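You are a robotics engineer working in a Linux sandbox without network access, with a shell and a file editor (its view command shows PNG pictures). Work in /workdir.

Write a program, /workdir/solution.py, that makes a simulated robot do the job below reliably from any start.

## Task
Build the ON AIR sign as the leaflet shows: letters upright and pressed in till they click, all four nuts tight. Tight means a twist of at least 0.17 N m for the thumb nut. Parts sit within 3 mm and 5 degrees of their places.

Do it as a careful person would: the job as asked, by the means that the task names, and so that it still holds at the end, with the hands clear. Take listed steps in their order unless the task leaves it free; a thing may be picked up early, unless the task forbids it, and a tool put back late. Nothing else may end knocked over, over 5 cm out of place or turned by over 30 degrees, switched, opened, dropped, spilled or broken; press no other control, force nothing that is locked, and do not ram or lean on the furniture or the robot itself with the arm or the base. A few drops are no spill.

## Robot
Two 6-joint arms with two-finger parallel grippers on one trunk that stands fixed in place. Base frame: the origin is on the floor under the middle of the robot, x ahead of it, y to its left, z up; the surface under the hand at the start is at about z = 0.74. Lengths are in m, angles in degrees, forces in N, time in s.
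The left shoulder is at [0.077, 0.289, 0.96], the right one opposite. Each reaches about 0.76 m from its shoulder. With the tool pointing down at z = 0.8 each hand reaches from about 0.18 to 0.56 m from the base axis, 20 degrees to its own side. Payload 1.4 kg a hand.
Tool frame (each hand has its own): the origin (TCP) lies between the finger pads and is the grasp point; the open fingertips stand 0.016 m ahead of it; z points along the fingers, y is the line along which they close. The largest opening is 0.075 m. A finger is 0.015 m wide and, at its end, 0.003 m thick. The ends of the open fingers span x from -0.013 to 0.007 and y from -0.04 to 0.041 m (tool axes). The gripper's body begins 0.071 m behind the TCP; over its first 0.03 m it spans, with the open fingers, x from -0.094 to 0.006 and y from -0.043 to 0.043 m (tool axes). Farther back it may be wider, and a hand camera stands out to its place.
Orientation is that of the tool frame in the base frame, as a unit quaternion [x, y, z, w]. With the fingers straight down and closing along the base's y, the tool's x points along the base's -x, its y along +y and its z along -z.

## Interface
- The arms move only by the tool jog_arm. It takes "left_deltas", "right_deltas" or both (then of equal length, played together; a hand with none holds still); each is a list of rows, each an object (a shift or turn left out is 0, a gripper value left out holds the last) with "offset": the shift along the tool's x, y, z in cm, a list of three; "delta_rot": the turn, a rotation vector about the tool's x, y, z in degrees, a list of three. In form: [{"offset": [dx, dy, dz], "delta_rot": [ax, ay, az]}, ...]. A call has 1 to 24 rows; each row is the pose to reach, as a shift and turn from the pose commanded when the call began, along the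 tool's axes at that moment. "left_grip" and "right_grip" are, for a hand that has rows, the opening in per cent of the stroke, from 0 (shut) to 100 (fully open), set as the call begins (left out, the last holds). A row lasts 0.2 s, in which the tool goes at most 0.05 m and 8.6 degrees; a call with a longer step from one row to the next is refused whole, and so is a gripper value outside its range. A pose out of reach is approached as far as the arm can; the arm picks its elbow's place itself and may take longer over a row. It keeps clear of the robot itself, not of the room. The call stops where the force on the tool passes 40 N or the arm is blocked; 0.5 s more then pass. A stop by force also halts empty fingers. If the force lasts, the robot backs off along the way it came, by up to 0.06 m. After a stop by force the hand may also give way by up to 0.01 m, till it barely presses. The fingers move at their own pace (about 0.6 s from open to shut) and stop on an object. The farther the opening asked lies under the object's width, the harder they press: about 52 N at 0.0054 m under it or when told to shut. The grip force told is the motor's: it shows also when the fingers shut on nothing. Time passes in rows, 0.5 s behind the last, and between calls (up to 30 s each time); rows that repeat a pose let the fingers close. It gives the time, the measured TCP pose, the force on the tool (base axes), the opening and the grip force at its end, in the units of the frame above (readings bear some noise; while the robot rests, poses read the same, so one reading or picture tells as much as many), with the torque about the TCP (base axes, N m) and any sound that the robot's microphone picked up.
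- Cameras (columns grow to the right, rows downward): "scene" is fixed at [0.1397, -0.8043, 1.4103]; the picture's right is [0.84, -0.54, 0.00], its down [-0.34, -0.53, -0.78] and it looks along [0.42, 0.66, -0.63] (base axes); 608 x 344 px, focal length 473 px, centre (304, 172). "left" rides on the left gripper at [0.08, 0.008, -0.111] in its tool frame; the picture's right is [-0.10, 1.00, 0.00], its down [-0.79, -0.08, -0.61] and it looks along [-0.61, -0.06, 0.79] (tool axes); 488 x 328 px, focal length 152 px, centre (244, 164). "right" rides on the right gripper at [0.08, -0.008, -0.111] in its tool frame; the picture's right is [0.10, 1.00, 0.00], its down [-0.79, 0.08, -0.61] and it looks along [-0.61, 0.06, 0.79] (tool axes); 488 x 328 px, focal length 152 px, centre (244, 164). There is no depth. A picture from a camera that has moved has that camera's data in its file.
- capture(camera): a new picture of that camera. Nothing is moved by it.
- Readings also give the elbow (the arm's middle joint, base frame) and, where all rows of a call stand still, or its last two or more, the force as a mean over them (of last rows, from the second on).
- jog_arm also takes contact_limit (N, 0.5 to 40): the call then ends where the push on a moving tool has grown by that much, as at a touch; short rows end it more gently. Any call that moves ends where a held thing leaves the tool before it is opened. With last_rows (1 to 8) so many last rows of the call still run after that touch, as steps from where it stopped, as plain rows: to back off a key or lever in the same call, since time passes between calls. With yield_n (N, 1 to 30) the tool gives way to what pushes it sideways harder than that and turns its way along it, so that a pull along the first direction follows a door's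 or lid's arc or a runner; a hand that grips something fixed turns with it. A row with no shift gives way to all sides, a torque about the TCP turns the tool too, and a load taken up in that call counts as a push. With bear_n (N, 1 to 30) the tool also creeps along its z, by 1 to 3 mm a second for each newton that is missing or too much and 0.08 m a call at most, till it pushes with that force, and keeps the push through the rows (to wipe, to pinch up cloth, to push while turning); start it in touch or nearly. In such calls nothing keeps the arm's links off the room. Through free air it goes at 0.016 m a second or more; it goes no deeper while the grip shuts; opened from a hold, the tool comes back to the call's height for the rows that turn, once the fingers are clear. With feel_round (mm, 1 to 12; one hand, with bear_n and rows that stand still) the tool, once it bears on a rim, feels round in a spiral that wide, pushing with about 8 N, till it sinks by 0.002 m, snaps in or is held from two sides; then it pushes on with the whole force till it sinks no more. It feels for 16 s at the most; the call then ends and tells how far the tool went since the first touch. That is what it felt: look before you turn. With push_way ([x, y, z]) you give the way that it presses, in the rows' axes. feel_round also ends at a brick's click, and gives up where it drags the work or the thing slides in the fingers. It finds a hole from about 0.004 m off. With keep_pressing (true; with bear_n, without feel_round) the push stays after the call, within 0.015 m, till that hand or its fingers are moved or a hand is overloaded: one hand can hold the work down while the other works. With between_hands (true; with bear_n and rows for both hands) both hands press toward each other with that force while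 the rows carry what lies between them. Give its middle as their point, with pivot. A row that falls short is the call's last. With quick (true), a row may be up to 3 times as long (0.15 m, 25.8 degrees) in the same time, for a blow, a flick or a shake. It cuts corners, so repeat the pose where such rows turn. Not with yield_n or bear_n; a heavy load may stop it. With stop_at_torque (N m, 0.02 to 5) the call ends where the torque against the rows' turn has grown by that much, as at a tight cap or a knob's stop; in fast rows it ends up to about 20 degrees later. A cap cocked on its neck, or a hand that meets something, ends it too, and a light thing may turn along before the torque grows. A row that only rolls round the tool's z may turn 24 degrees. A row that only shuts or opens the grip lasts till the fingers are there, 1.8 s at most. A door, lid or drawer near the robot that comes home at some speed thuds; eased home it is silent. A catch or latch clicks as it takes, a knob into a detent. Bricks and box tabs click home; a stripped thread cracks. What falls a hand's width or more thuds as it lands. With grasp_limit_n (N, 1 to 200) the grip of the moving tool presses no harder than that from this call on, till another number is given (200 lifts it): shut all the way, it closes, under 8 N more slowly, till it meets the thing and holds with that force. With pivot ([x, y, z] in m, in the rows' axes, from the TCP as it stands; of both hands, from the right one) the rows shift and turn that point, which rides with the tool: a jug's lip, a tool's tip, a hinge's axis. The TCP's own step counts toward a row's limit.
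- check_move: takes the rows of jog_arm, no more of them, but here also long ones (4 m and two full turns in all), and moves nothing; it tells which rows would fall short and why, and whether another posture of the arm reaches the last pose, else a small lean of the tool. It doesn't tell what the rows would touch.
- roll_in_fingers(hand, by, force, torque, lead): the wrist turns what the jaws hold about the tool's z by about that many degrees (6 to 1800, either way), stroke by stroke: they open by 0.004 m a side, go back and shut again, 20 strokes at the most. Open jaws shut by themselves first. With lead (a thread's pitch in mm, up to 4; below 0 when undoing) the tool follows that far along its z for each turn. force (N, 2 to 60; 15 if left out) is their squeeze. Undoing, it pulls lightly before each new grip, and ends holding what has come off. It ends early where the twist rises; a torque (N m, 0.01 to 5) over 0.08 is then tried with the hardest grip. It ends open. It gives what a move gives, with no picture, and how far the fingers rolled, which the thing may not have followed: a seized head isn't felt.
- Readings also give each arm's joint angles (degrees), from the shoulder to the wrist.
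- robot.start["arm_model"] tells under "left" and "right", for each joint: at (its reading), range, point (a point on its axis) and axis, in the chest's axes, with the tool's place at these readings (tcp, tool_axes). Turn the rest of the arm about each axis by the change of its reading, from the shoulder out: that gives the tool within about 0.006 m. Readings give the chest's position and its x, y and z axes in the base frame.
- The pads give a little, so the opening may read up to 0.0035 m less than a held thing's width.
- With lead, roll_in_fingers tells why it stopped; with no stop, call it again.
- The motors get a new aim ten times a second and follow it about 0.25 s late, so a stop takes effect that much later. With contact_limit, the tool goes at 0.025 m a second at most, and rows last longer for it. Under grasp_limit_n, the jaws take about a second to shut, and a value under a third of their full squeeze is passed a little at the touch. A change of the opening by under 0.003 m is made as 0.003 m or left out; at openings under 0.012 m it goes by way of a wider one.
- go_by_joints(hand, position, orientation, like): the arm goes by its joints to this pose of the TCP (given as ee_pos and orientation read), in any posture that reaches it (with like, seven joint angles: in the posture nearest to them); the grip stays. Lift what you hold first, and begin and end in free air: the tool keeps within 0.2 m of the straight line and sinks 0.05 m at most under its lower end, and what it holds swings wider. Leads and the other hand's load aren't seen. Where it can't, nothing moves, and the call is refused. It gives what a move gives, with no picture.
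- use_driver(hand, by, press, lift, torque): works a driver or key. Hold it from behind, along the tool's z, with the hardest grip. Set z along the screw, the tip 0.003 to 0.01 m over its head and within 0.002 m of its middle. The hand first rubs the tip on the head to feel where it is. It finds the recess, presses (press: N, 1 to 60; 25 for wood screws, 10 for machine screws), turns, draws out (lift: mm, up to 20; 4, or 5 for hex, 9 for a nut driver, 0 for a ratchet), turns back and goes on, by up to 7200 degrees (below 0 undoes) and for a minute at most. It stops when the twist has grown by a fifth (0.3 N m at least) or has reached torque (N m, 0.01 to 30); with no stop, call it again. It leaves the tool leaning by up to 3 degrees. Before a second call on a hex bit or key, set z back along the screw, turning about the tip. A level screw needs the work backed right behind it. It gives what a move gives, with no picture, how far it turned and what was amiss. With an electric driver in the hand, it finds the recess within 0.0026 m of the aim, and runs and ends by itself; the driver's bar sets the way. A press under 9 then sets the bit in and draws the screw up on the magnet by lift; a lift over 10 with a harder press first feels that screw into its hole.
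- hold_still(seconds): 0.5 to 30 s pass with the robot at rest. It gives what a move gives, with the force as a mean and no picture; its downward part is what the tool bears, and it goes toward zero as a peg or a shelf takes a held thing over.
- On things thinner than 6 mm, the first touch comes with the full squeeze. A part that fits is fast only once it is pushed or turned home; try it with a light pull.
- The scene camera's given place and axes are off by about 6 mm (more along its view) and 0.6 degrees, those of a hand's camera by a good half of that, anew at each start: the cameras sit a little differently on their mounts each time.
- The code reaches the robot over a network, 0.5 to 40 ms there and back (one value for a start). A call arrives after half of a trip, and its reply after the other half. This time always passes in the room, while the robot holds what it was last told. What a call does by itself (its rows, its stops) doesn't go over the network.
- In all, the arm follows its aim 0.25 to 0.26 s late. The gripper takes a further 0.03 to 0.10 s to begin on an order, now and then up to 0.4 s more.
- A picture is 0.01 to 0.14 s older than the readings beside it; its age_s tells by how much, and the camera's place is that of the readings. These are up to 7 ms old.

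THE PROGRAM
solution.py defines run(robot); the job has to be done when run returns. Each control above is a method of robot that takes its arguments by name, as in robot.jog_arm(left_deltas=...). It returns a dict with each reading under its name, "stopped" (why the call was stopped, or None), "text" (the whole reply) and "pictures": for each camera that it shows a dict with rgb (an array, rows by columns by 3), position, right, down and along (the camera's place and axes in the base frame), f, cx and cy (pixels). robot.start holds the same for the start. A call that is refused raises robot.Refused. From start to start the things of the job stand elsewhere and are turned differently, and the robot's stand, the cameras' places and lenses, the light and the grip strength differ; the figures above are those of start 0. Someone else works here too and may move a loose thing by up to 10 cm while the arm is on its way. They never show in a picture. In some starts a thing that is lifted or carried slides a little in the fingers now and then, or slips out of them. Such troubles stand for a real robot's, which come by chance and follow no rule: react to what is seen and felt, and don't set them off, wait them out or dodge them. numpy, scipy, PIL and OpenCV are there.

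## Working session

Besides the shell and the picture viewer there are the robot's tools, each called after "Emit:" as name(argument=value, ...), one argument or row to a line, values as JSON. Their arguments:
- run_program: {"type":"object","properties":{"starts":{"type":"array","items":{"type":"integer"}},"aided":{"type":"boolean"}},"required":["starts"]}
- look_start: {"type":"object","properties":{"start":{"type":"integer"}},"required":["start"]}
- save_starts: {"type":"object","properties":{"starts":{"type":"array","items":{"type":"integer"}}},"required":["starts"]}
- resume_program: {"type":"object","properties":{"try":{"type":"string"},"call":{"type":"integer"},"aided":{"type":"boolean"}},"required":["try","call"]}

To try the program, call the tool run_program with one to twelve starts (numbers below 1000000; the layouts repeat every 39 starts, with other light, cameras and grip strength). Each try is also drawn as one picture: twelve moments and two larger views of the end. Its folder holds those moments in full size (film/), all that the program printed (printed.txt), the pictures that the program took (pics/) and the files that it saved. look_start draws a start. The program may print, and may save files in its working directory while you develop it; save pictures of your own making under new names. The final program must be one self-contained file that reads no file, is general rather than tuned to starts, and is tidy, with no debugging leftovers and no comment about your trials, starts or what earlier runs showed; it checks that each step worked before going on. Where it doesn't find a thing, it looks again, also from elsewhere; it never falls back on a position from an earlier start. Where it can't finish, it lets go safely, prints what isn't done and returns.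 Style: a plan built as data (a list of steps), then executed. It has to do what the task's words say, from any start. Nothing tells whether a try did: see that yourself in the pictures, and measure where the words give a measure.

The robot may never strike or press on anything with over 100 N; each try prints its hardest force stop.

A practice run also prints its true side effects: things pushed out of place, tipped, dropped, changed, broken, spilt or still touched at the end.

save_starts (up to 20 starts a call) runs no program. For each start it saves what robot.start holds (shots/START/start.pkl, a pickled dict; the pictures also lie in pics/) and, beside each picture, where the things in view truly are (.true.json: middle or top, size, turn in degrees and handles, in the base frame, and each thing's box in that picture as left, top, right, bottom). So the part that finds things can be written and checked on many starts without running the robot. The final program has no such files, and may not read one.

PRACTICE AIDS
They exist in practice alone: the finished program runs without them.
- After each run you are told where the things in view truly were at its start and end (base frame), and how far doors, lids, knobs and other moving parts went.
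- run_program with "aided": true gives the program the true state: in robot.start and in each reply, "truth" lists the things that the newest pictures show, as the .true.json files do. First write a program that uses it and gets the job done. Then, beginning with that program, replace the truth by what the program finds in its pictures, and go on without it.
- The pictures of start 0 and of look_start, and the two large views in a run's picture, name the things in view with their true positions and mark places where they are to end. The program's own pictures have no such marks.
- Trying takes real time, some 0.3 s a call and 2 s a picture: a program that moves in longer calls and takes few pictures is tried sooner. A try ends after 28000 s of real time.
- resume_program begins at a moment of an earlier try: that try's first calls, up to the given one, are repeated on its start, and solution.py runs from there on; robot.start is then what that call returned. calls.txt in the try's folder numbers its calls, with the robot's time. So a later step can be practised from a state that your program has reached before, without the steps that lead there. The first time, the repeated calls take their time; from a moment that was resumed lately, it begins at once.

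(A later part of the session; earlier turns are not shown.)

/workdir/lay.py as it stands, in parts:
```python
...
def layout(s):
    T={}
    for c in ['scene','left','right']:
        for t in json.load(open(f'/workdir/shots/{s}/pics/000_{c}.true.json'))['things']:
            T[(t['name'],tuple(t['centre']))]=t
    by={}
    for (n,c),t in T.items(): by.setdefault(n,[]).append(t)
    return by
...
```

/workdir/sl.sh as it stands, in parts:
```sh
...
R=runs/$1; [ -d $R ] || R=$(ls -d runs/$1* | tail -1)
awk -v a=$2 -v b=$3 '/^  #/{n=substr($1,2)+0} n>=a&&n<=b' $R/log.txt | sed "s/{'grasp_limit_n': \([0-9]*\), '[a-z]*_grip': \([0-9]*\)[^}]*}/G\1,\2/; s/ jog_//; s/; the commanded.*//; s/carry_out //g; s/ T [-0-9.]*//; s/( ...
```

```bash
cd /workdir && cat src/h_steps.py src/i_nuts.py src/z_plan.py src/d_bench.py; cat xr.py xs.py xc.py
```

```text
# ---------------------------------------------------------------------------------------------
# The steps of the leaflet
# ---------------------------------------------------------------------------------------------

def press_letter(hands, seat):
    """Presses the shut fingertips on the middle of a tile, harder and harder, until it clicks."""
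    top = shift(z=TUBE_HEIGHT + TUBE_WIDTH / 2) @ seat
    point = place_of(hands.bench.case @ top)
    costs = [hands.press_costs(arm, shift(*point) @ PRESSES) + PRESS_TILTS / 8 + 20 * norm(point - foot_of(arm.side)) for arm in hands.arms]
    arm, press = hands.cheapest(costs, PRESSES, "the tile cannot be reached")
    hands.travel(arm, hands.hover(arm, shift(*point) @ press, 0.02), 0.0)
    point = place_of(hands.look(arm)[1] @ top)
    Descent(arm, shift(*point) @ press).touch(0.0025)
    start, per_newton = arm.joints, arm.give_under(np.array([0, 0, -1]), point)
    steady = min(28, MOST_GIVE / np.abs(per_newton[1]))
    for force in (*np.linspace(12, steady, 5), steady + 10):
        if hands.clicked or not arm.send([start + force * per_newton], rest=2):
            break
    arm.send([start])
    arm.rise(0.03)


def fit_letter(hands, letter):
    """Sets a tile into its pocket and presses it until it clicks."""
    bench, seat = hands.bench, shift(POCKETS[letter], 0, POCKET_FLOOR)
    if not hands.clicked and not bench.unpressed:
        arm, twin = hands.fetch(letter, seat)
        hands.lower(arm, twin, CASE_TOP - POCKET_FLOOR)
        hands.release(arm)
    bench.loose, bench.unpressed = [part for part in bench.loose if part.kind != letter], True
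    if not hands.clicked:
        press_letter(hands, seat)
    bench.unpressed = False
    if not hands.clicked:
        raise Setback(f"the {letter} has not clicked")
    bench.fitted.append(Part(letter, seat))
    for arm in hands.arms:
        arm.heard_click = False


def fit_sleeve(hands, stud):
    """Slides a sleeve down a stud, unless one is there already."""
    if hands.bench.fitted_at("sleeve", shift(*STUDS[stud])):
        return
    arm, seat = hands.fetch("sleeve", shift(*STUDS[stud], CASE_TOP))
    hands.lower(arm, seat, STUD_TOP - CASE_TOP)
    arm.glide(shift(z=TABLE + CASE_TOP + 0.002 - (arm.tool @ arm.load.pose)[2, 3]) @ arm.tool)
    hands.release(arm)
    if not ring_on_stud("sleeve", stud, *hands.look(arm)):
        watcher = hands.watch(carry(hands.bench.case @ seat, shape_of("sleeve")), [arm])
        if ring_on_stud("sleeve", stud, *hands.look(watcher)) is False:
            raise Setback("the sleeve is not on its stud")
    hands.bench.fitted.append(Part("sleeve", seat))


# ---------------------------------------------------------------------------------------------
# The thumb nuts: set on a stud's plain tip, run down stroke by stroke, then twisted tight
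# ---------------------------------------------------------------------------------------------

STROKE_STEP = 7.2
TURNING_OPENING = 2 * RINGS["nut"].radius + 0.012
FREE_TURN = 360 * (THREAD_START - NUT_SEAT) / THREAD_PITCH
RUNNING_GRIP = 20
SNUG, TIGHT = 0.12, 0.28


def turning_way(hands, nut):
    """The arm that can best turn a nut on its stud, and its tool's poses along one stroke in the case's frame."""
    yaws, ways = np.arange(180, -180, -STROKE_STEP), []
    for arm, hold in itertools.product(hands.arms, holds_of("nut")):
        tools = nut.pose @ shift(z=-hold.lift) @ turn(Z, yaws) @ hold.pose
        costs = hands.costs(arm, hands.bench.case @ tools, TURNING_OPENING, nut, (0.002, 0.005, 1))
        for steps in range(4, 21, 2):
            spans = (np.arange(len(yaws))[:, None] + np.arange(steps + 1)) % len(yaws)
            worst = costs[spans].max(axis=1)
            ways.append((worst.min() + len(yaws) / steps + abs(hold.pitch) / 5, arm, tools[spans[worst.argmin()]]))
    cost, *way = min(ways, key=lambda way: way[0])
    if not np.isfinite(cost):
        raise Setback("the nut cannot be turned where it is")
    return way


def turn_stroke(arm, tools, twists, by_feel):
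    """Turns the gripped nut along a stroke, by feel in short steps if it may seat, and notes the twists
    on it. Returns the number of steps that were made."""
    path, made = arm.joints_for(shift(z=-0.0007) @ tools[1:]), 0
    while made < len(path) and (not made or twists[-1] < TIGHT):
        ahead = path[made:made + (len(path) if not by_feel else 2 if max(twists) < SNUG else 1)]
        if not arm.follow(ahead, rest=1 + by_feel):
            raise Setback("the fingers were stopped while turning the nut")
        made += len(ahead)
        twists.append(arm.twist)
    return made


def tighten_nut(hands, nut, free_turn):
    """Turns a nut, after `free_turn` degrees by feel, until it has twice borne the twist that makes it tight."""
    arm, stroke = turning_way(hands, nut)
    hands.travel(arm, hands.hover(arm, hands.bench.case @ stroke[0], 0.025), TURNING_OPENING)
    tools, turned, twists, firm = hands.look(arm)[1] @ stroke, 0.0, [0.0], 0
    arm.glide(tools[0])
    while turned < 1.5 * FREE_TURN:
        if (arm.miss(tools[0]) > 0.003).any() and not Descent(arm, tools[0]).alight((0.002, 0.002)):
            raise Setback("the fingers do not come round the nut")
        by_feel = turned + STROKE_STEP * len(tools) > free_turn or max(twists) > SNUG
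        arm.grip(0, 200 if by_feel else RUNNING_GRIP)
        if abs(arm.opening - 2 * RINGS["nut"].radius) > 0.005:
            hands.bench.fitted.remove(nut)
            raise Setback("there is no nut between the fingers")
        made = turn_stroke(arm, tools, twists, by_feel)
        turned += STROKE_STEP * made
        firm = firm + 1 if twists[-1] >= TIGHT else 0
        arm.grip(TURNING_OPENING)
        if firm == 2:
            return arm.rise(0.03)
        arm.follow(arm.joints_for(tools[made - 1::-1]))
    raise Setback("the nut does not get tight")


def fit_nut(hands, stud):
    """Sets a nut on a stud, unless one is there already, and tightens it."""
    seat = shift(*STUDS[stud], THREAD_START)
    nut, free_turn = hands.bench.fitted_at("nut", seat), 0.0
    if nut is None:
        arm, seat = hands.fetch("nut", seat)
        hands.lower(arm, seat, STUD_TOP - THREAD_START)
        hands.release(arm)
        nut, free_turn = Part("nut", seat), 0.95 * FREE_TURN
        hands.bench.fitted.append(nut)
    tighten_nut(hands, nut, free_turn)


# ---------------------------------------------------------------------------------------------
# The plan, in the order of the leaflet
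# ---------------------------------------------------------------------------------------------

@dataclass(frozen=True)
class Step:
    title: str
    action: object
    arguments: tuple = ()


PLAN = ([Step("find the case and the parts", Hands.survey)] +
        [Step(f"press in the letter {letter}", fit_letter, (letter,)) for letter in POCKETS] +
        [Step(f"put a sleeve on stud {stud + 1}", fit_sleeve, (stud,)) for stud in range(len(STUDS))] +
        [Step("lay the cover over the studs", fit_cover_on_studs)] +
        [Step(f"tighten a nut on stud {stud + 1}", fit_nut, (stud,)) for stud in range(len(STUDS))])
TRIES = 8


def carry_out(hands, step):
    """Tries a step, and after each setback frees the hands and looks round again. Tells whether it was done."""
    for attempt in range(TRIES):
        try:
            if attempt:
                hands.recover()
            step.action(hands, *step.arguments)
            return True
        except (Setback, hands.robot.Refused) as setback:
            print(f"Setback ({step.title}): {setback}")
    return False


def run(robot):
    hands, left = Hands(robot), list(PLAN)
    while left and carry_out(hands, left[0]):
        left.pop(0)
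    try:
        hands.finish()
    except (Setback, robot.Refused) as setback:
        print(f"The hands are not back at rest: {setback}")
    print("Not done: " + "; ".join(step.title for step in left) if left else "The sign is built.")


# ---------------------------------------------------------------------------------------------
# What is known of the table, kept up to date from the pictures
# ---------------------------------------------------------------------------------------------

def shape_of(kind):
    """The corners of a box round a part."""
    if kind in RINGS:
        ring = RINGS[kind]
        return box_corners((-ring.radius, -ring.radius, 0), (ring.radius, ring.radius, ring.height))
    return COVER if kind == "cover" else TILE * (1, 1, 1.35)


def radius_of(kind):
    return RINGS[kind].radius if kind in RINGS else norm(TILE[-1, :2])


BACKDROP = box_corners((0, -1, 0), (0.3, 1, 0.5))


@dataclass(eq=False)
class Part:
    """A part, the sharpness of the view that told its pose, how often it was seen, and whether it has
    landed askew or on something. A fitted part's pose is in the case's frame."""
    kind: str
    pose: np.ndarray
    sharpness: float = 0.0
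    sightings: int = 1
    astray: bool = False


class Bench:
    def __init__(self, arms):
        self.calibration = Calibration(arms)
        self.case = None
        self.stand = None
        self.leaflet = None
        self.cover_in_stand = True
        self.cover = None
        self.loose = []
        self.fitted = []
        self.unpressed = False
        self.bare = None
        self.depth = 0.0

    @property
    def letters(self):
        return [part.kind for part in self.fitted if part.kind in POCKETS]

    def fitted_at(self, kind, seat):
        return next((part for part in self.fitted if part.kind == kind and flat_gap(part.pose, seat) < 0.01), None)

    def fixtures(self, but=None):
        """Case, studs, fitted parts and stand, each as a pose and the corners of a box."""
        stud = box_corners((-STUD_RADIUS, -STUD_RADIUS, 0), (STUD_RADIUS, STUD_RADIUS, STUD_TOP))
        things = [(self.case, CASE)] + [(self.case @ shift(*xy), stud) for xy in STUDS]
        things += [(self.case @ part.pose, shape_of(part.kind)) for part in self.fitted if part is not but]
        if self.cover is not None and but != "cover":
            things.append((self.case @ self.cover, COVER))
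        return things + [(self.stand, STAND)] * (self.stand is not None)

    def veils(self):
        """The corners of the cover while it is in its stand."""
        return [carry(self.stand @ COVER_IN_STAND, COVER)] if self.cover_in_stand and self.stand is not None else []

    def obstacles(self, but=None):
        if self.case is None:
            return []
        things = self.fixtures(but) + [(part.pose, shape_of(part.kind)) for part in self.loose if part is not but]
        if self.cover_in_stand and self.stand is not None and but != "cover":
            things.append((self.stand @ COVER_IN_STAND, COVER + 0.004 * np.sign(COVER)))
        things += [(self.leaflet, LEAFLET)] * (self.leaflet is not None)
        return things + [(shift(self.depth + 0.04, 0, TABLE) @ turn(Y, 30), BACKDROP)]

    def room_at(self, spots, but=None):
        """How far spots on the table (x and y) lie from the nearest thing."""
        things = [carry(pose, surface_points(corners, 0.01))[:, :2] for pose, corners in self.obstacles(but)[:-1]]
        return np.minimum(spatial.KDTree(np.vstack(things)).query(spots)[0], self.depth + 0.05 - spots[..., 0])

    def see_case(self, arm, view, hiding=(), cover=None):
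        """Fits the case where a view shows enough of it, and returns its pose as that view has it."""
        cover = self.case @ self.cover if cover is None and self.cover is not None else cover
        covered = cover is not None
        others = list(hiding) + [carry(self.case @ part.pose, shape_of(part.kind)) for part in self.fitted if part.kind in RINGS]
        others += [carry(cover, strip) for strip in BORDER if covered] + self.veils()
        doubt = self.calibration.doubt(arm, view) * 4 + spread((0.002, 0.002, 3e-4), (0.05, 0.05, 0.5))
        reaches = (12, 8, 5, 3, 2, 1.5) if doubt[:3, :3].trace() > 0.008 ** 2 else (5, 3, 2, 1.5)
        fit = fit_case(view, self.calibration.case, doubt, self.letters, others, reaches, covered)
        if fit.seen.sum() < 24 or view.sharpness(place_of(fit.pose)) < 0.15:
            return None
        if min(fit.share(), fit.share(slice(1, None)) if fit.seen[1:].sum() >= 12 else 1) < (0.5 if covered else 0.65):
            fit = find_case(view, 0.1, self.letters) if fit.seen[1:].sum() > 24 else None
            if fit is None:
                return None
        stayed, slid = self.calibration.surprise(arm, view, fit)
        if stayed > 5.5:
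            if slid > 7 or fit.agreed[1:].sum() < 20:
                return None
            self.calibration.loosen_case(0.05, 20, fit.pose)
        pose = self.calibration.update(arm, view, fit)
        self.case = self.calibration.case
        return pose

    def see_parts(self, view, forget=True):
        """Notes the loose parts in a view, and may forget those that it plainly does not show."""
        shapes = [carry(*thing) for thing in self.fixtures()] + [carry(self.leaflet @ shift(z=0.04), LEAFLET[:4])]
        clear = view.hiding(shapes)
        found = find_tiles(view, [letter for letter in POCKETS if letter not in self.letters], clear)
        tiles = found + [(part.kind, part.pose) for part in self.loose if part.kind in POCKETS and
                         part.kind not in dict(found)]
        clear_of_tiles = view.hiding(shapes + [carry(pose, TILE) for _, pose in tiles])
        wanted = [kind for kind in RINGS if sum(part.kind == kind for part in self.fitted) < len(STUDS)]
        unseen = [part for part in self.loose if not part.astray]
        for kind in wanted:
            found += find_rings(view, kind, clear_of_tiles, [part.pose for part in unseen if part.kind == kind and part.sightings > 1])
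        for kind, pose in found:
            sharpness = view.sharpness(place_of(pose))
            twins = [part for part in unseen if part.kind == kind and flat_gap(part.pose, pose) < 0.016]
            if not twins:
                self.loose.append(Part(kind, pose, sharpness))
                continue
            part = min(twins, key=lambda twin: flat_gap(twin.pose, pose))
            unseen.remove(part)
            part.sightings += 1
            if sharpness > 0.7 * part.sharpness or sharpness > 0.5:
                part.pose, part.sharpness = pose, sharpness
        clear = view.hiding(shapes + self.veils())
        for part in unseen if forget else ():
            plain = view.sees(view.project(carry(part.pose, shape_of(part.kind))), clear, 8).all()
            if plain and view.sharpness(place_of(part.pose)) > min(0.4, max(0.27, part.sharpness)):
                part.sightings = min(part.sightings - 1, 1) if view.sharpness(place_of(part.pose)) < 0.6 else 0
        self.loose = [part for part in self.loose if part.sightings > 0]
        self.depth = max([self.depth] + [part.pose[0, 3] for part in self.loose if part.sightings > 1])

    def see_studs(self, looks):
        """Notes the rings on the studs that most of these views, each with its case, show."""
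        kind, height = ("sleeve", CASE_TOP) if self.cover is None else ("nut", THREAD_START)
        for stud, place in enumerate(STUDS):
            votes = [ring_on_stud(kind, stud, *look) for look in looks]
            if votes.count(True) > 2 * votes.count(False) + 1 and not self.fitted_at(kind, shift(*place)):
                self.fitted.append(Part(kind, shift(*place, height)))

    def see_strays(self, views):
        """Notes the parts that are missing from the table and that these views show elsewhere."""
        self.loose = [part for part in self.loose if not part.astray]
        sure = [part.kind for part in self.loose if part.sightings > 1] + self.letters
        strays = {}
        for view in views:
            for kind, pose in find_tiles(view, [letter for letter in POCKETS if letter not in sure], view.gripper, True):
                strays.setdefault(kind, []).append(Part(kind, pose, view.sharpness(place_of(pose)), astray=True))
        strays = [max(parts, key=lambda part: part.sharpness) for parts in strays.values()]
        strays = [part for part in strays if part.pose[2, 3] > TABLE + 0.008]
        self.loose = [part for part in self.loose if part.kind not in [stray.kind for stray in strays]] + strays

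    def fit_stand(self, views, pose):
        """Moves the stand from a pose until its cover fits these views. Returns how many marks agree, and the pose."""
        covariance, agreed = spread((0.012, 3e-4, 0.006), (0.2, 2, 0.1)), 0
        for view in views:
            hiding = [carry(self.case, CASE), carry(pose, STAND)]
            fit = fit_cover(view, COVER, pose @ COVER_IN_STAND, covariance + spread(3e-4, 0.05), hiding, (5, 3, 2, 1.5))
            if fit.agreed.sum() >= 15 and fit.share() > 0.4:
                pose = shift(*place_of(fit.pose)[:2], TABLE) @ turn(Z, yaw_of(fit.pose))
                covariance = inverse(inverse(covariance) + 0.1 * fit.information)
                agreed += fit.agreed.sum()
        return agreed, pose

    def see_stand(self, views):
        """Finds the cover in its stand where it was or, with several views, anywhere. Tells whether it did."""
        starts = [self.stand, find_stand(views) if len(views) > 1 else None]
        agreed, pose = max((self.fit_stand(views, start) for start in starts if start is not None), key=lambda fit: fit[0], default=(0, None))
        if agreed >= 25:
            self.stand, self.depth = pose, max(self.depth, carry(pose, COVER)[:, 0].max())
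        return agreed >= 25

    def see_table(self, views):
        """Maps where these views show bare table."""
        plans = [Plan(view, TABLE, 0.005) for view in views]
        bare = np.zeros(plans[0].seen.shape, bool)
        for plan in plans:
            rgb = plan.draw(plan.view.rgb)
            bare |= plan.seen & (rgb.min(axis=2) > 0.62) & (np.ptp(rgb, axis=2) < 0.1)
        room = ndimage.distance_transform_edt(np.pad(bare, 1))[1:-1, 1:-1] * plans[0].cell
        self.bare = plans[0].low + 4 * plans[0].cell * np.argwhere(room[::4, ::4] > 0.04)
T0=time.time();_co=carry_out
def carry_out(hands,step):
    i=PLAN.index(step);say('=====STEP',i,step.title,'cpu %.0f'%time.process_time(),'real %.0f'%(time.time()-T0),'sim',max(a.reply['time_s'] for a in hands.arms));hands.step=i;save(hands,f's{i}')
    try: return _co(hands,step)
    except Exception: say(traceback.format_exc());raise
_sbi=Setback.__init__
def _sb(self,*a): _sbi(self,*a);say('SETBACK',*a,'<',' '.join(f.name for f in traceback.extract_stack()[-6:-1]))
Setback.__init__=_sb
_rec=Hands.recover
def _recover(h): save(h,f'r{h.robot.n}');_rec(h);say('RECOVERED',[(p.kind,np.round(1000*place_of(p.pose)[:2]).astype(int).tolist(),p.sightings) for p in h.bench.loose])
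Hands.recover=_recover
_ts=turn_stroke
def turn_stroke(arm,tools,twists,by_feel):
    n=len(twists);r=_ts(arm,tools,twists,by_feel);say('STROKE',len(tools),r,twists[n:],'miss',1000*arm.miss(tools[r]));return r
_run=run
_H=Hands.__init__
def _init(h,robot): _H(h,robot);robot.hands=h
Hands.__init__=_init
def run(robot): _run(Spy(robot))
def go_on(robot,path,step=None,fix=None,until=99,recover=False):
    robot=Spy(robot);h=restore(robot,'/workdir/runs/'+path+'.pkl')
    if fix: fix(h)
    if recover: h.recover()
    for s in PLAN[h.step if step is None else step:until]:
        if not carry_out(h,s): print('FAILED',s.title);break
    h.withdraw()
_tn=tighten_nut
def tighten_nut(hands,nut,free_turn):
    a,t=turning_way(hands,nut);say('TURNING',a.name,len(t),'pitch %.0f'%(180-lean_of(t[0])))
    if lean_of(t[0])<178: _tn(hands,nut,free_turn)
def ctrue(robot):
    c=true(robot,'case');t=true(robot,'cover');st=[(x['centre'],x['yaw'],x['tilt']) for x in robot.truth or [] if x['name']=='cover stand']
    return ('TRUE cover',t[0] if t else '','case',c[0][:2] if c else '', st)
_sc=see_cover
def see_cover(hands,arm,expected):
    r=_sc(hands,arm,expected);say('COVER',arm.name,mm(r),'holes z',1000*(carry(r,HOLES)[:,2]-COVER_SEAT),*ctrue(hands.robot));return r
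_tw=taking_way
def taking_way(hands):
    r=_tw(hands);say('COVERWAY',r[0].name,mm(r[1]),r[2]);return r
```

```bash
cd /workdir && ls runs | tail -16; R=$(ls -d runs/060*start1 runs/060*_1 2>/dev/null | head -1); echo $R; ls $R; grep -n "=====\|SETBACK\|RECOVERED\|DRAG" $R/log.txt | cut -c1-260 | sed -n 1,60p
```

```text
059_start8
059_start9
060_start1
060_start10
060_start13
060_start14
060_start15
060_start17
060_start22
060_start27
060_start28
060_start4
060_start5
060_start8
061_start13
062_start13
runs/060_start1
calls.txt
ck
film
film.png
log.txt
pics
printed.txt
solution.py
1:=====STEP 0 find the case and the parts cpu 0 real 0 sim 0.0
43:=====STEP 1 press in the letter O cpu 28 real 177 sim 61.8
112:=====STEP 2 press in the letter N cpu 30 real 234 sim 156.0
179:=====STEP 3 press in the letter A cpu 32 real 285 sim 223.9
233:=====STEP 4 press in the letter I cpu 34 real 328 sim 277.5
236:DRAG_WAY ('I', array([0.61, 0.25]), 'left', 'tilt 7', array([-21.21,  21.21])) (1.1s)
337:=====STEP 5 press in the letter R cpu 41 real 420 sim 393.2
436:=====STEP 6 put a sleeve on stud 1 cpu 45 real 496 sim 488.9
497:=====STEP 7 put a sleeve on stud 2 cpu 47 real 540 sim 541.4
568:=====STEP 8 put a sleeve on stud 3 cpu 49 real 584 sim 599.4
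646:=====STEP 9 put a sleeve on stud 4 cpu 51 real 640 sim 676.7
649:DRAG_WAY ('sleeve', array([ 0.56, -0.  ]), 'right', 'tilt 49', array([ 27.72, -11.48])) (0.3s)
675:DRAG_WAY ('sleeve', array([ 0.56, -0.01]), 'right', 'tilt 56', array([ 27.72, -11.48])) (0.3s)
699:DRAG_WAY ('sleeve', array([ 0.55, -0.01]), 'right', 'tilt 56', array([ 0., 30.])) (0.4s)
721:DRAG_WAY ('sleeve', array([0.55, 0.03]), 'left', 'tilt 21', array([17.22, 41.57])) (0.4s)
739:SETBACK nothing was felt where something should be < fit_sleeve fetch drag g touch
782:RECOVERED [('nut', [399, -202], 15), ('nut', [507, -163], 19), ('nut', [562, -54], 23), ('nut', [307, -329], 5), ('sleeve', [553, 25], 3), ('sleeve', [554, -5], 6)]
785:DRAG_WAY ('sleeve', array([0.55, 0.03]), 'left', 'tilt 21', array([17.22, 41.57])) (0.4s)
792:SETBACK the sleeve is not where it was < carry_out fit_sleeve fetch drag find
835:RECOVERED [('nut', [399, -200], 21), ('nut', [506, -161], 26), ('nut', [561, -51], 28), ('nut', [305, -330], 7), ('sleeve', [553, -7], 11)]
837:DRAG_WAY ('sleeve', array([ 0.55, -0.01]), 'right', 'tilt 49', array([ 27.72, -11.48])) (0.3s)
858:SETBACK no sleeve is to be seen < carry_out carry_out fit_sleeve fetch sure_parts
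901:RECOVERED [('nut', [399, -202], 25), ('nut', [506, -163], 31), ('nut', [565, -56], 33), ('nut', [305, -331], 9)]
902:SETBACK no sleeve is to be seen < carry_out carry_out fit_sleeve fetch sure_parts
943:RECOVERED [('nut', [505, -162], 40), ('nut', [560, -53], 39), ('nut', [304, -333], 11), ('sleeve', [554, -5], 6), ('nut', [399, -202], 1)]
945:DRAG_WAY ('sleeve', array([ 0.55, -0.  ]), 'right', 'tilt 56', array([ 27.72, -11.48])) (0.4s)
971:DRAG_WAY ('sleeve', array([ 0.55, -0.  ]), 'right', 'tilt 49', array([ 27.72, -11.48])) (0.4s)
990:SETBACK no sleeve is to be seen < carry_out carry_out fit_sleeve fetch sure_parts
1033:RECOVERED [('nut', [506, -162], 46), ('nut', [562, -53], 50), ('nut', [304, -331], 13), ('nut', [399, -201], 6), ('sleeve', [555, -5], 3)]
1035:DRAG_WAY ('sleeve', array([ 0.56, -0.01]), 'right', 'tilt 63', array([45.,  0.])) (0.4s)
1057:SETBACK no sleeve is to be seen < carry_out carry_out fit_sleeve fetch sure_parts
1099:RECOVERED [('nut', [506, -164], 53), ('nut', [562, -52], 56), ('nut', [303, -332], 16), ('nut', [398, -202], 12)]
1100:SETBACK no sleeve is to be seen < carry_out carry_out fit_sleeve fetch sure_parts
1141:RECOVERED [('nut', [506, -163], 59), ('nut', [561, -53], 62), ('nut', [304, -332], 18), ('nut', [398, -201], 16), ('sleeve', [198, 533], 1)]
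1145:SETBACK no sleeve is to be seen < carry_out carry_out fit_sleeve fetch sure_parts
```

```bash
cd /workdir && cat dev.py; cat rp.py; cat pic.py; cat sim.py
```

```text
import pickle,time,os,sys,traceback
np.set_printoptions(precision=2,suppress=True,linewidth=220)
LOG=open('log.txt','w');os.makedirs('ck',exist_ok=True)
def say(*a):
    print(*a,file=LOG,flush=True)
class Spy:
    """counts calls, logs replies"""
    def __init__(s,robot): s.r=robot;s.n=0;s.shots=0;s.hands=None;s.start=robot.start;s.Refused=robot.Refused;s.truth=robot.start.get('truth')
    def __getattr__(s,k):
        if k.startswith('__') or k=='r': raise AttributeError(k)
        f=getattr(s.r,k)
        def g(**kw):
            r=f(**kw);s.n+=1
            if r.get('truth'): s.truth=r['truth']
            t=r['text']
            if k!='capture':
                h=kw.get('hand') or ('left' if 'left_deltas' in kw else 'right')
                o={a:b for a,b in kw.items() if 'deltas' not in a and a not in('hand','push_way')}
                head=' | '.join(l for l in t.split('\n') if not l.startswith(('time_s','left_','right_','chest ','stops so far','left joints allow','right joints allow')))
                say(f'  #{s.n} {r["time_s"]:.1f} {k[:4]} {h[0]} n={len(kw.get(h+"_deltas",[]))}',o or '',1000*np.array(r[h+'_ee_pos']),'F',r.get(h+'_mean force',r[h+'_wrist_force']),'w',r[h+'_gripper_width'],'T',r[h+'_ft_torque'][2],head[:400])
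            else:
                s.shots+=1;say(f'  #{s.n} capture {s.shots}')
                if s.hands: s.hands.truth=s.truth;s.hands.cam=kw['camera'];s.hands.meta={k:v for k,v in r['pictures'][kw['camera']].items() if k!='rgb'};save(s.hands,s.shots,True)
            return r
        return g
def save(h,tag,quiet=False):
    r=h.robot;h.robot=None
    for a in h.arms: a.robot=None
    class P(pickle.Pickler):
        def persistent_id(s,o): return o.__name__ if isinstance(o,type) and globals().get(o.__name__) is o and o.__module__==Hands.__module__ else None
    with open(f'ck/{tag}.pkl','wb') as f: P(f).dump((r.n,h))
    if not quiet: say('CHECKPOINT',tag,r.n)
    h.robot=r
    for a in h.arms: a.robot=r
def restore(robot,path):
    import pickle as pk
    class U(pk.Unpickler):
        def persistent_load(s,n): return globals()[n]
    n,h=U(open(path,'rb')).load();robot.n=n;h.robot=robot
    for a in h.arms: a.robot=robot
    robot.hands=h
    return h
def mm(T): 
    s=as_step(T);return np.r_[1000*s[:3],s[3:]]
NAMES=dict(zip('ONAIR',['red','orange','yellow','green','blue']))|{'sleeve':'spacer','nut':'thumb','case':'sign case','cover':'clear cover'}
def true(robot,kind): return [(t['centre'],t['yaw'],t['tilt'],t['foot_top_z']) for t in robot.truth or [] if t['name'].startswith(NAMES[kind])]
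def traced(cls,name,show):
    f=getattr(cls,name)
    def g(*a,**k):
        t=time.time();r=f(*a,**k)
        try: say(name.upper(),show(r,*a),'(%.1fs)'%(time.time()-t))
        except Exception as e: say(name,'show failed',repr(e))
        return r
    setattr(cls,name,g)
def _way(r,h,part,*a): return (part.kind,place_of(part.pose)[:2],round(float(r[0]),1))+((r[1].name,r[2].pitch,r[2].width,place_of(r[3])[:2]) if r[1] else ())
traced(Hands,'relay_way',_way)
def _look(r,h,arm):
    o=[] if r[1] is h.bench.case else ['case',mm(inverse(h.bench.case)@r[1])[[0,1,2,5]]]
    if arm.load:
        T=arm.tool@arm.load.pose;o+=['held',arm.load.kind,1000*place_of(arm.load.pose),'in case',mm(inverse(r[1])@T)[:3],'lean %.1f'%lean_of(T)]
        tr=true(h.robot,arm.load.kind);tc=true(h.robot,'case')
        if tr and tc:
            C=shift(*tc[0][0][:2],TABLE)@turn(Z,yaw_of(r[1]));t=min(tr,key=lambda t:norm(np.array(t[0])-place_of(T)))
            o+=['true',1000*carry(inverse(C),[*t[0][:2],t[3][0]]),t[2]]
    return ' '.join(map(str,o))
traced(Hands,'look',_look)
traced(Hands,'pick',lambda r,h,arm,part,hold:(arm.name,part.kind,hold.pitch,hold.width,mm(hold.pose@arm.load.pose)))
def _touch(r,d,*a):
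    arm=d.arm;m=inverse(d.goal)@arm.tool;e=1000*(carry(arm.tool,d.points)-carry(d.goal,d.points)).mean(0)
    return '%s %s h %.1f toolxy %s yaw %.1f rock %.1f elbow %.0f'%(arm.name,arm.load and arm.load.kind,1000*r,e[:2]@arm.tool[:2,:2],as_step(m)[5],d.rock,arm.joints[2])
traced(Descent,'touch',_touch)
traced(Descent,'alight',lambda r,d,tol,height=0.0:(r,1000*d.arm.miss(d.pose(height,d.rock),d.points)))
traced(Hands,'lower',lambda r,h,arm,seat,lip:mm(inverse(h.bench.case@seat)@arm.tool@arm.load.pose))
traced(Hands,'drag_way',lambda r,h,part:(part.kind,place_of(part.pose)[:2])+((r[0].name,'tilt %.0f'%(180-lean_of(r[1])),1000*r[2][:2]) if r else ()))
traced(Hands,'take',lambda r,h,d,part,pose,hold:(d.arm.name,part.kind,hold.pitch,1000*place_of(pose),'lean %.0f'%lean_of(pose)))
traced(Bench,'see_strays',lambda r,b,views:[(p.kind,1000*place_of(p.pose),'lean %.0f'%lean_of(p.pose)) for p in b.loose if p.astray])
"""replay: h,arm,view=look(run,k)"""
import pickle,glob,core,dbg,numpy as np,cv2
from core import *
from PIL import Image
class U(pickle.Unpickler):
    def persistent_load(s,n): return getattr(core,n)
def state(run,tag): return U(open(f'/workdir/runs/{run}/ck/{tag}.pkl','rb')).load()[1]
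def look(run,k):
    h=state(run,k);f=[x for x in sorted(glob.glob(f'/workdir/runs/{run}/pics/*.png'),key=lambda x:int(x.split('/')[-1].split('_')[0])) if '/000_' not in x][k-1-len(glob.glob(f'/workdir/runs/{run}/ck/[0-9]*.pkl'))]
    arm=h.arms[h.cam=='right'];p=dict(h.meta,rgb=np.array(Image.open(f).convert('RGB')))
    v=View(p,arm.tool@arm.mount,arm.tool,arm.opening,arm.joints,arm.slack);v.raw=p["rgb"]
    return h,arm,v
def mm(T):
    s=as_step(T);return np.r_[1000*s[:3],s[3:]]
"""pic.py run k1 k2 ... -> v/a.png"""
import sys,glob,mont
run=sys.argv[1];fs=[x for x in sorted(glob.glob(f'/workdir/runs/{run}/pics/*.png'),key=lambda x:int(x.split('/')[-1].split('_')[0])) if '/000_' not in x]
fs=fs[-len(glob.glob(f'/workdir/runs/{run}/ck/[0-9]*.pkl')):]
ks=[int(k) for k in sys.argv[2:] if ',' not in k];crop=[tuple(map(int,k.split(','))) for k in sys.argv[2:] if ',' in k]
mont.mont([fs[k-1 if k>0 else k] for k in ks],'/workdir/v/a.png',2 if len(ks)<=4 else 3,(1.3 if len(ks)<=4 else 1) if not crop else 440/(crop[0][2]-crop[0][0]),crop[0] if crop else None)
"""offline Hands from a true layout"""
from core import *
from lay import layout
import types
np.set_printoptions(precision=1,suppress=True,linewidth=220)
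NAMES=dict(zip('ONAIR',['red letter tile','orange letter tile','yellow letter tile','green letter tile','blue letter tile']))|{'sleeve':'spacer sleeve','nut':'thumb nut'}
def P(t): return shift(*t['centre'][:2],TABLE)@turn(Z,t['yaw'])
def hands(s):
    st={}
    for n in SIDES: st|={n+'_orientation':[0,1,0,0],n+'_ee_pos':[.3,.3*SIDES[n],.95],n+'_gripper_width':.075,n+'_wrist_force':[0,0,0],n+'_ft_torque':[0,0,0]}
    h=Hands(types.SimpleNamespace(start=st));b=h.bench;L=layout(s)
    for a in h.arms: a.joints=lookout(a,*LOOKOUTS[0])
    b.case=P(L['sign case'][0]);b.stand=P(L['clear cover'][0])
    b.loose=[Part(k,P(t),1,2) for k,n in NAMES.items() for t in L[n]]
    b.depth=max([p.pose[0,3] for p in b.loose]+[carry(b.stand,COVER)[:,0].max()])
    b.bare=np.mgrid[.2:.7:.02,-.55:.55:.02].reshape(2,-1).T
    return h
def before_cover(h):
    b=h.bench;b.loose=[p for p in b.loose if p.kind=='nut']
    b.fitted=[Part(k,shift(x,0,POCKET_FLOOR)) for k,x in POCKETS.items()]+[Part('sleeve',shift(*xy,CASE_TOP)) for xy in STUDS]
    return h
```

```bash
cd /workdir && sed -n 646,742p runs/060_start1/log.txt | sed "s/{'grasp_limit_n': \([0-9]*\), '[a-z]*_grip': \([0-9]*\)[^}]*}/G\1,\2/; s/ jog_//; s/ T [-0-9.]*//" | tr -s ' ' | cut -c1-170; python3 - <<'E' 2>&1 | tail -20
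from lay import layout
L=layout(1)
for k,v in L.items():
    print(k,[(t['centre'],t['yaw'],t.get('size')) for t in v])
E
```

```text
=====STEP 9 put a sleeve on stud 4 cpu 51 real 640 sim 676.7
CHECKPOINT s9 429
RELAY_WAY ('sleeve', array([ 0.56, -0. ]), inf) (0.4s)
DRAG_WAY ('sleeve', array([ 0.56, -0. ]), 'right', 'tilt 49', array([ 27.72, -11.48])) (0.3s)
 #430 679.9 l n=9 [270.5 419.4 927.4] F [0.03, 0.06, -0.63] w 0.0226 
 #431 680.9 r n=1 G200,0 [ 272.4 -420.3 927. ] F [0.53, -0.02, -0.26] w 0.0 
 #432 684.6 r n=16 [539.2 -11.5 811. ] F [-3.42, -0.75, 0.66] w 0.0 
 #433 capture 80
LOOK (0.4s)
 #434 689.0 r n=16 [546.9 -31.4 857.3] F [-2.3, -1.8, 0.3] w 0.0 
 #435 capture 81
LOOK (0.5s)
 #436 693.5 r n=16 [537.2 -8.9 812.4] F [0.9, -0.3, 0.1] w 0.0 
 #437 694.6 r n=3 [538. -10.6 789.2] F [0.3, 0.2, 0.1] w 0.0 
 #438 696.1 r n=5 [538.4 -9.7 778.3] F [-3.21, -0.7, 0.97] w 0.0 
ALIGHT (True, array([0.51, 0.9 ])) (1.4s)
 #439 698.1 r n=7 [541.4 -8.4 773.4] F [-1.25, -0.6, 1.53] w 0.0 
 #440 700.5 r n=9 [542.1 -6.8 773.1] F [-0.35, 0.43, 2.1] w 0.0 
 #441 703.2 r n=11 [544.8 -7.4 772.8] F [-0.52, 0.01, 2.75] w 0.0 
TOUCH right None h 1.7 toolxy [-6.32 2.27] yaw -0.1 rock -1.8 elbow 59 (6.2s)
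 #442 704.5 r n=4 [551.9 -14.1 773.2] F [-3.17, -0.45, 1.39] w 0.0 
 #443 706.1 r n=5 [565.5 -22.3 766.8] F [-2.59, -0.28, 0.58] w 0.0 
 #444 707.8 r n=6 [565.5 -22.8 804.2] F [1.8, 0.1, -0.7] w 0.0 
 #445 capture 82
LOOK (0.4s)
 #446 711.3 r n=11 [552.2 -37.5 857.3] F [3.08, 1.83, -0.01] w 0.0 
 #447 capture 83
LOOK (0.4s)
RELAY_WAY ('sleeve', array([ 0.56, -0.01]), inf) (0.3s)
DRAG_WAY ('sleeve', array([ 0.56, -0.01]), 'right', 'tilt 56', array([ 27.72, -11.48])) (0.3s)
 #448 715.7 r n=13 [540.5 -10.1 812.2] F [-0.5, 0.1, -0.1] w 0.0 
 #449 capture 84
LOOK (0.4s)
 #450 720.3 r n=17 [549.2 -33.8 853.8] F [-0.9, 0.1, 0.8] w 0.0 
 #451 capture 85
LOOK (0.5s)
 #452 724.9 r n=17 [539.6 -10.7 815.7] F [1.4, 0.9, -0.8] w 0.0 
 #453 726.0 r n=3 [538.6 -12.6 789.3] F [0.3, 0.3, 1.2] w 0.0 
 #454 727.8 r n=6 [538.5 -11.5 776.9] F [-2.72, -0.56, 1.1] w 0.0 
ALIGHT (True, array([1.27, 0.95])) (1.7s)
 #455 729.7 r n=7 [541.8 -11. 772. ] F [-2.72, -0.15, 1.74] w 0.0 
 #456 731.9 r n=8 [543.1 -9.2 771.9] F [-0.16, -0.58, 1.85] w 0.0 
 #457 734.4 r n=10 [544.7 -9.6 771.1] F [-2.55, -0.62, 3.64] w 0.0 
TOUCH right None h 1.6 toolxy [-5.05 1.68] yaw -0.3 rock -1.8 elbow 63 (6.2s)
 #458 735.8 r n=4 [553.3 -16.3 772. ] F [-3.28, -0.18, 1.57] w 0.0 
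 #459 737.3 r n=5 [568.5 -23. 769.9] F [-3.36, -0.66, 1.8] w 0.0 
 #460 739.1 r n=6 [566.4 -24.2 801.4] F [2.4, 0.8, -0.5] w 0.0 
 #461 capture 86
LOOK (0.3s)
 #462 743.1 r n=14 [547.1 -39.6 855.3] F [0.08, 0.24, -0.71] w 0.0 
 #463 capture 87
LOOK (0.4s)
RELAY_WAY ('sleeve', array([ 0.55, -0.01]), inf) (0.3s)
DRAG_WAY ('sleeve', array([ 0.55, -0.01]), 'right', 'tilt 56', array([ 0., 30.])) (0.4s)
 #464 748.4 r n=17 [546.4 -14.6 816.9] F [-0.5, 0.3, 1.6] w 0.0 
 #465 capture 88
LOOK (0.4s)
 #466 752.0 r n=12 [ 547. -115.3 858.4] F [0.66, 0.19, -0.15] w 0.0 
 #467 capture 89
LOOK (0.3s)
 #468 755.7 r n=12 [540.1 -17.3 807.1] F [-0.23, 0.09, 0.29] w 0.0 
 #469 756.9 r n=3 [541.1 -18.1 791.2] F [-0.5, -0.3, 1.1] w 0.0 
 #470 758.6 r n=6 [541.6 -16.7 777.4] F [-3.45, -0.43, 0.85] w 0.0 
 #471 759.8 r n=3 [539.2 -18.8 786. ] F [3.4, 0.7, -1.9] w 0.0 
 #472 761.7 r n=7 [539. -17.7 776. ] F [-3.11, -0.83, 1.13] w 0.0 
ALIGHT (True, array([1.55, 0.1 ])) (2.8s)
 #473 763.7 r n=7 [544.1 -16.9 771.9] F [-2.76, -0.24, 1.58] w 0.0 
 #474 766.0 r n=9 [545.2 -15.2 771.4] F [-1.52, -0.29, 2.68] w 0.0 
TOUCH right None h 1.8 toolxy [-4.21 1.89] yaw -0.4 rock -1.8 elbow 64 (6.8s)
 #475 767.6 r n=5 [543.7 -3. 772.6] F [2.74, 0.19, -0.4] w 0.0 
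 #476 769.1 r n=5 [539. 11.8 767.1] F [-2.15, -0.77, 0.92] w 0.0 
 #477 770.9 r n=6 [536.4 10.2 801. ] F [1.8, 1.1, -1.5] w 0.0 
 #478 capture 90
LOOK (0.4s)
RELAY_WAY ('sleeve', array([0.55, 0.03]), inf) (0.5s)
DRAG_WAY ('sleeve', array([0.55, 0.03]), 'left', 'tilt 21', array([17.22, 41.57])) (0.4s)
 #479 776.6 r n=19 [ 271.3 -416.1 928.7] F [1.23, -0.19, 0.12] w 0.0 
 #480 777.5 l n=1 G200,0 [271.3 420.5 930.6] F [-0.32, -0.05, -0.14] w 0.0 
 #481 781.5 l n=17 [547. 27.6 819.7] F [-1.69, 0.65, 0.18] w 0.0 
 #482 capture 91
LOOK (0.3s)
 #483 785.1 l n=11 [541.2 57.8 851.2] F [3.44, -2.02, 0.01] w 0.0 
 #484 capture 92
LOOK (0.3s)
 #485 788.3 l n=10 [541.5 25. 814.8] F [2.4, -2.3, 0.2] w 0.0 
 #486 789.4 l n=3 [543. 26.1 799.2] F [2.0, -0.8, 0.4] w 0.0 
 #487 791.4 l n=7 [544.3 26.1 790.5] F [-3.05, 1.05, 0.12] w 0.0 
 #488 792.6 l n=3 [540.5 28.8 792.4] F [5.7, -2.5, -1.3] w 0.0 
 #489 794.6 l n=7 [542.1 26.6 782.8] F [-1.75, 0.35, 0.15] w 0.0 
ALIGHT (True, array([0.34, 0.4 ])) (2.8s)
 #490 796.5 l n=7 [542.4 25.9 773.8] F [-3.33, 1.38, 0.42] w 0.0 
 #491 798.1 l n=5 [543.7 26.4 771.2] F [0.65, -0.69, 0.46] w 0.0 
 #492 800.0 l n=7 [543.2 25.7 766.4] F [-3.34, 1.0, 0.54] w 0.0 
SETBACK nothing was felt where something should be < fit_sleeve fetch drag g touch
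CHECKPOINT r492 492
 #493 801.8 l n=6 [545.4 25.8 805.9] F [-1.3, 1.2, -0.2] w 0.0 
 #494 805.7 l n=17 [268.2 418.6 928.4] F [1.28, 0.33, 0.12] w 0.0 
sign case [([0.38, 0.078, 0.768], 91.0, [0.36, 0.108, 0.057])]
spacer sleeve [([0.544, -0.006, 0.75], -109.0, [0.018, 0.018, 0.02]), ([0.39, -0.141, 0.75], -105.0, [0.018, 0.018, 0.02]), ([0.685, -0.145, 0.75], -55.0, [0.018, 0.018, 0.02]), ([0.239, -0.2, 0.75], -16.0, [0.018, 0.018, 0.02])]
clear cover [([0.495, 0.132, 0.802], -86.0, [0.36, 0.108, 0.005])]
red letter tile [([0.364, 0.366, 0.749], 157.0, [0.042, 0.052, 0.019])]
orange letter tile [([0.475, 0.523, 0.749], 161.0, [0.042, 0.052, 0.019])]
yellow letter tile [([0.269, 0.441, 0.749], -160.0, [0.042, 0.052, 0.019])]
green letter tile [([0.6, 0.241, 0.749], 173.0, [0.042, 0.052, 0.019])]
blue letter tile [([0.58, 0.34, 0.749], 37.0, [0.042, 0.052, 0.019])]
thumb nut [([0.55, -0.052, 0.747], -68.0, [0.025, 0.025, 0.015]), ([0.296, -0.331, 0.747], -96.0, [0.025, 0.025, 0.015]), ([0.496, -0.161, 0.747], -159.0, [0.025, 0.025, 0.015]), ([0.389, -0.2, 0.747], -60.0, [0.025, 0.025, 0.015])]
cover stand [([0.495, 0.132, 0.752], -86.0, [0.204, 0.056, 0.024])]
```

```bash
cd /workdir && python3 pic.py 060_start1 80 81 82 83 86 87 88 89 90 2>&1 | tail -3
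```

```text
(no output)
```

View /workdir/v/a.png

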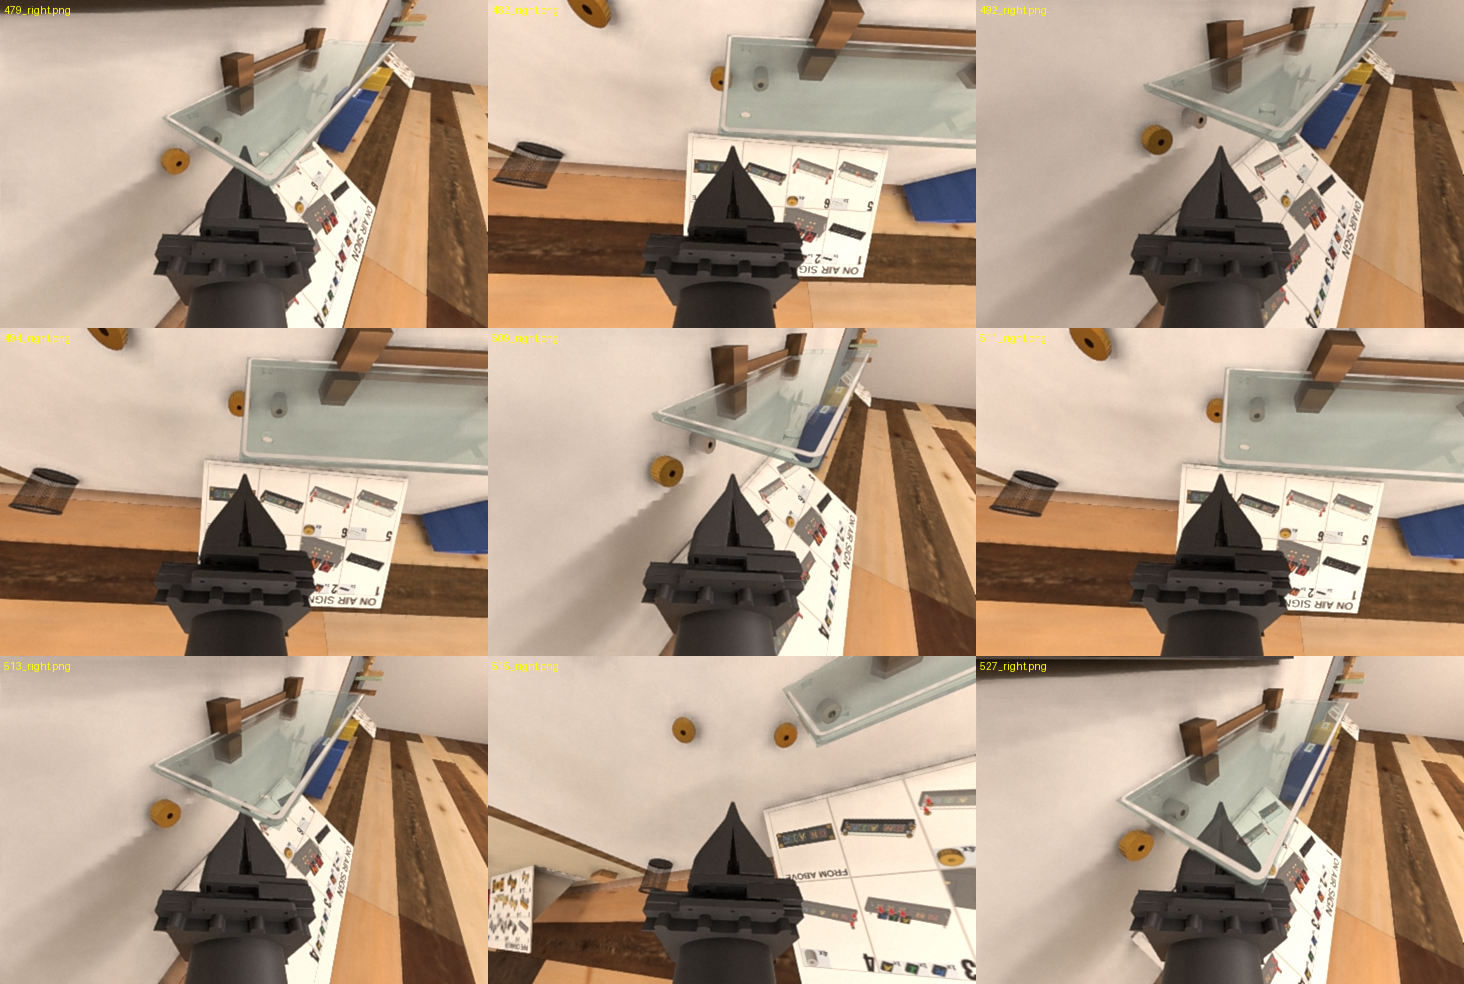

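```bash
cd /workdir && cat z34.py; cat z46.py; cat lay.py
```

```text
from rp import *
import sys
np.set_printoptions(precision=1,suppress=True,linewidth=200)
run=sys.argv[1]
for k in map(int,sys.argv[2:]):
    h,arm,v=look(run,k);b=h.bench
    print(k,arm.name,'tool',1000*place_of(arm.tool),'z',arm.tool[:3,2].round(2).tolist(),'y',arm.tool[:3,1].round(2).tolist(),'J',arm.joints,'gap %.1f'%(1000*h.gaps_now(arm,arm.joints[None])[0]))
    print('   stand',1000*place_of(b.stand)[:2],'%.1f'%yaw_of(b.stand),'case',1000*place_of(b.case)[:2],[(t['name'],t['centre'],t['yaw']) for t in h.truth if t['name'] in('cover stand','clear cover','sign case')])
from rp import *
import sys
np.set_printoptions(precision=3,suppress=True,linewidth=200)
h=state('060_start10','s3');b=h.bench;p=[p for p in b.loose if p.kind=='A'][0];print(place_of(p.pose),place_of(b.stand),yaw_of(b.stand),place_of(b.leaflet),b.depth)
top=carry(p.pose,(0,0,.017));arm=h.arms[0]
heading,tilt,roll=np.array(list(itertools.product(range(-90,91,5),range(35,91,5),range(-135,136,15)))).T
P=turn(Z,heading)@turn(Y,-tilt)@turn(Z,roll)@DOWN;tips=carry(P,FINGER_FACE[:5]);w=special.softmax(-tips[...,2:]/.001,axis=1);P[:,:3,3]=-(tips*w).sum(1)
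for dx in (0,-.015):
  J=arm.joints_for(shift(*top)@shift(dx)@P);ok=np.isfinite(strain(J));print(dx,ok.sum(),'tilts',set(tilt[ok]))
  if ok.any():
    for name in ('all','nocover'):
        b.cover_in_stand=name=='all';g=h.gaps(arm,J[ok],0,p);i=np.argsort(-g)[:4];print(name,[(heading[ok][k],tilt[ok][k],roll[ok][k],round(g[k]*1000,1),round(J[ok][k][2])) for k in i])
import json,numpy as np
def layout(s):
    T={}
    for c in ['scene','left','right']:
        for t in json.load(open(f'/workdir/shots/{s}/pics/000_{c}.true.json'))['things']:
            T[(t['name'],tuple(t['centre']))]=t
    by={}
    for (n,c),t in T.items(): by.setdefault(n,[]).append(t)
    return by
if __name__=='__main__':
  B={'L':np.array([.06,.3]),'R':np.array([.06,-.3])}
  def rr(p): return np.linalg.norm(np.array(p[:2])-B['L']),np.linalg.norm(np.array(p[:2])-B['R'])
  f=lambda p:'%2.0f/%2.0f'%tuple(100*x for x in rr(p))
  m=lambda p:'%2.0f%s'%(100*min(rr(p)),'LR'[int(np.argmin(rr(p)))])
  for s in range(39):
    by=layout(s);c=by['sign case'][0];a=np.radians(c['yaw']);u=np.array([np.cos(a),np.sin(a)]);v=np.array([-u[1],u[0]]);C=np.array(c['centre'][:2])
    print('%2d'%s,'%4.0f'%c['yaw'],'pock',' '.join(f(C+u*x) for x in[-.117,-.067,.017,.067,.117]),'| stud',' '.join(m(C+u*x+v*y) for x in[-.163,.163] for y in[-.038,.038]),'| tile',' '.join(m(by[k+' letter tile'][0]['centre']) for k in['red','orange','yellow','green','blue']),'| slv',' '.join(m(t['centre']) for t in by['spacer sleeve']),'| nut',' '.join(m(t['centre']) for t in by['thumb nut']),'| cov',f(by['clear cover'][0]['centre']))
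```

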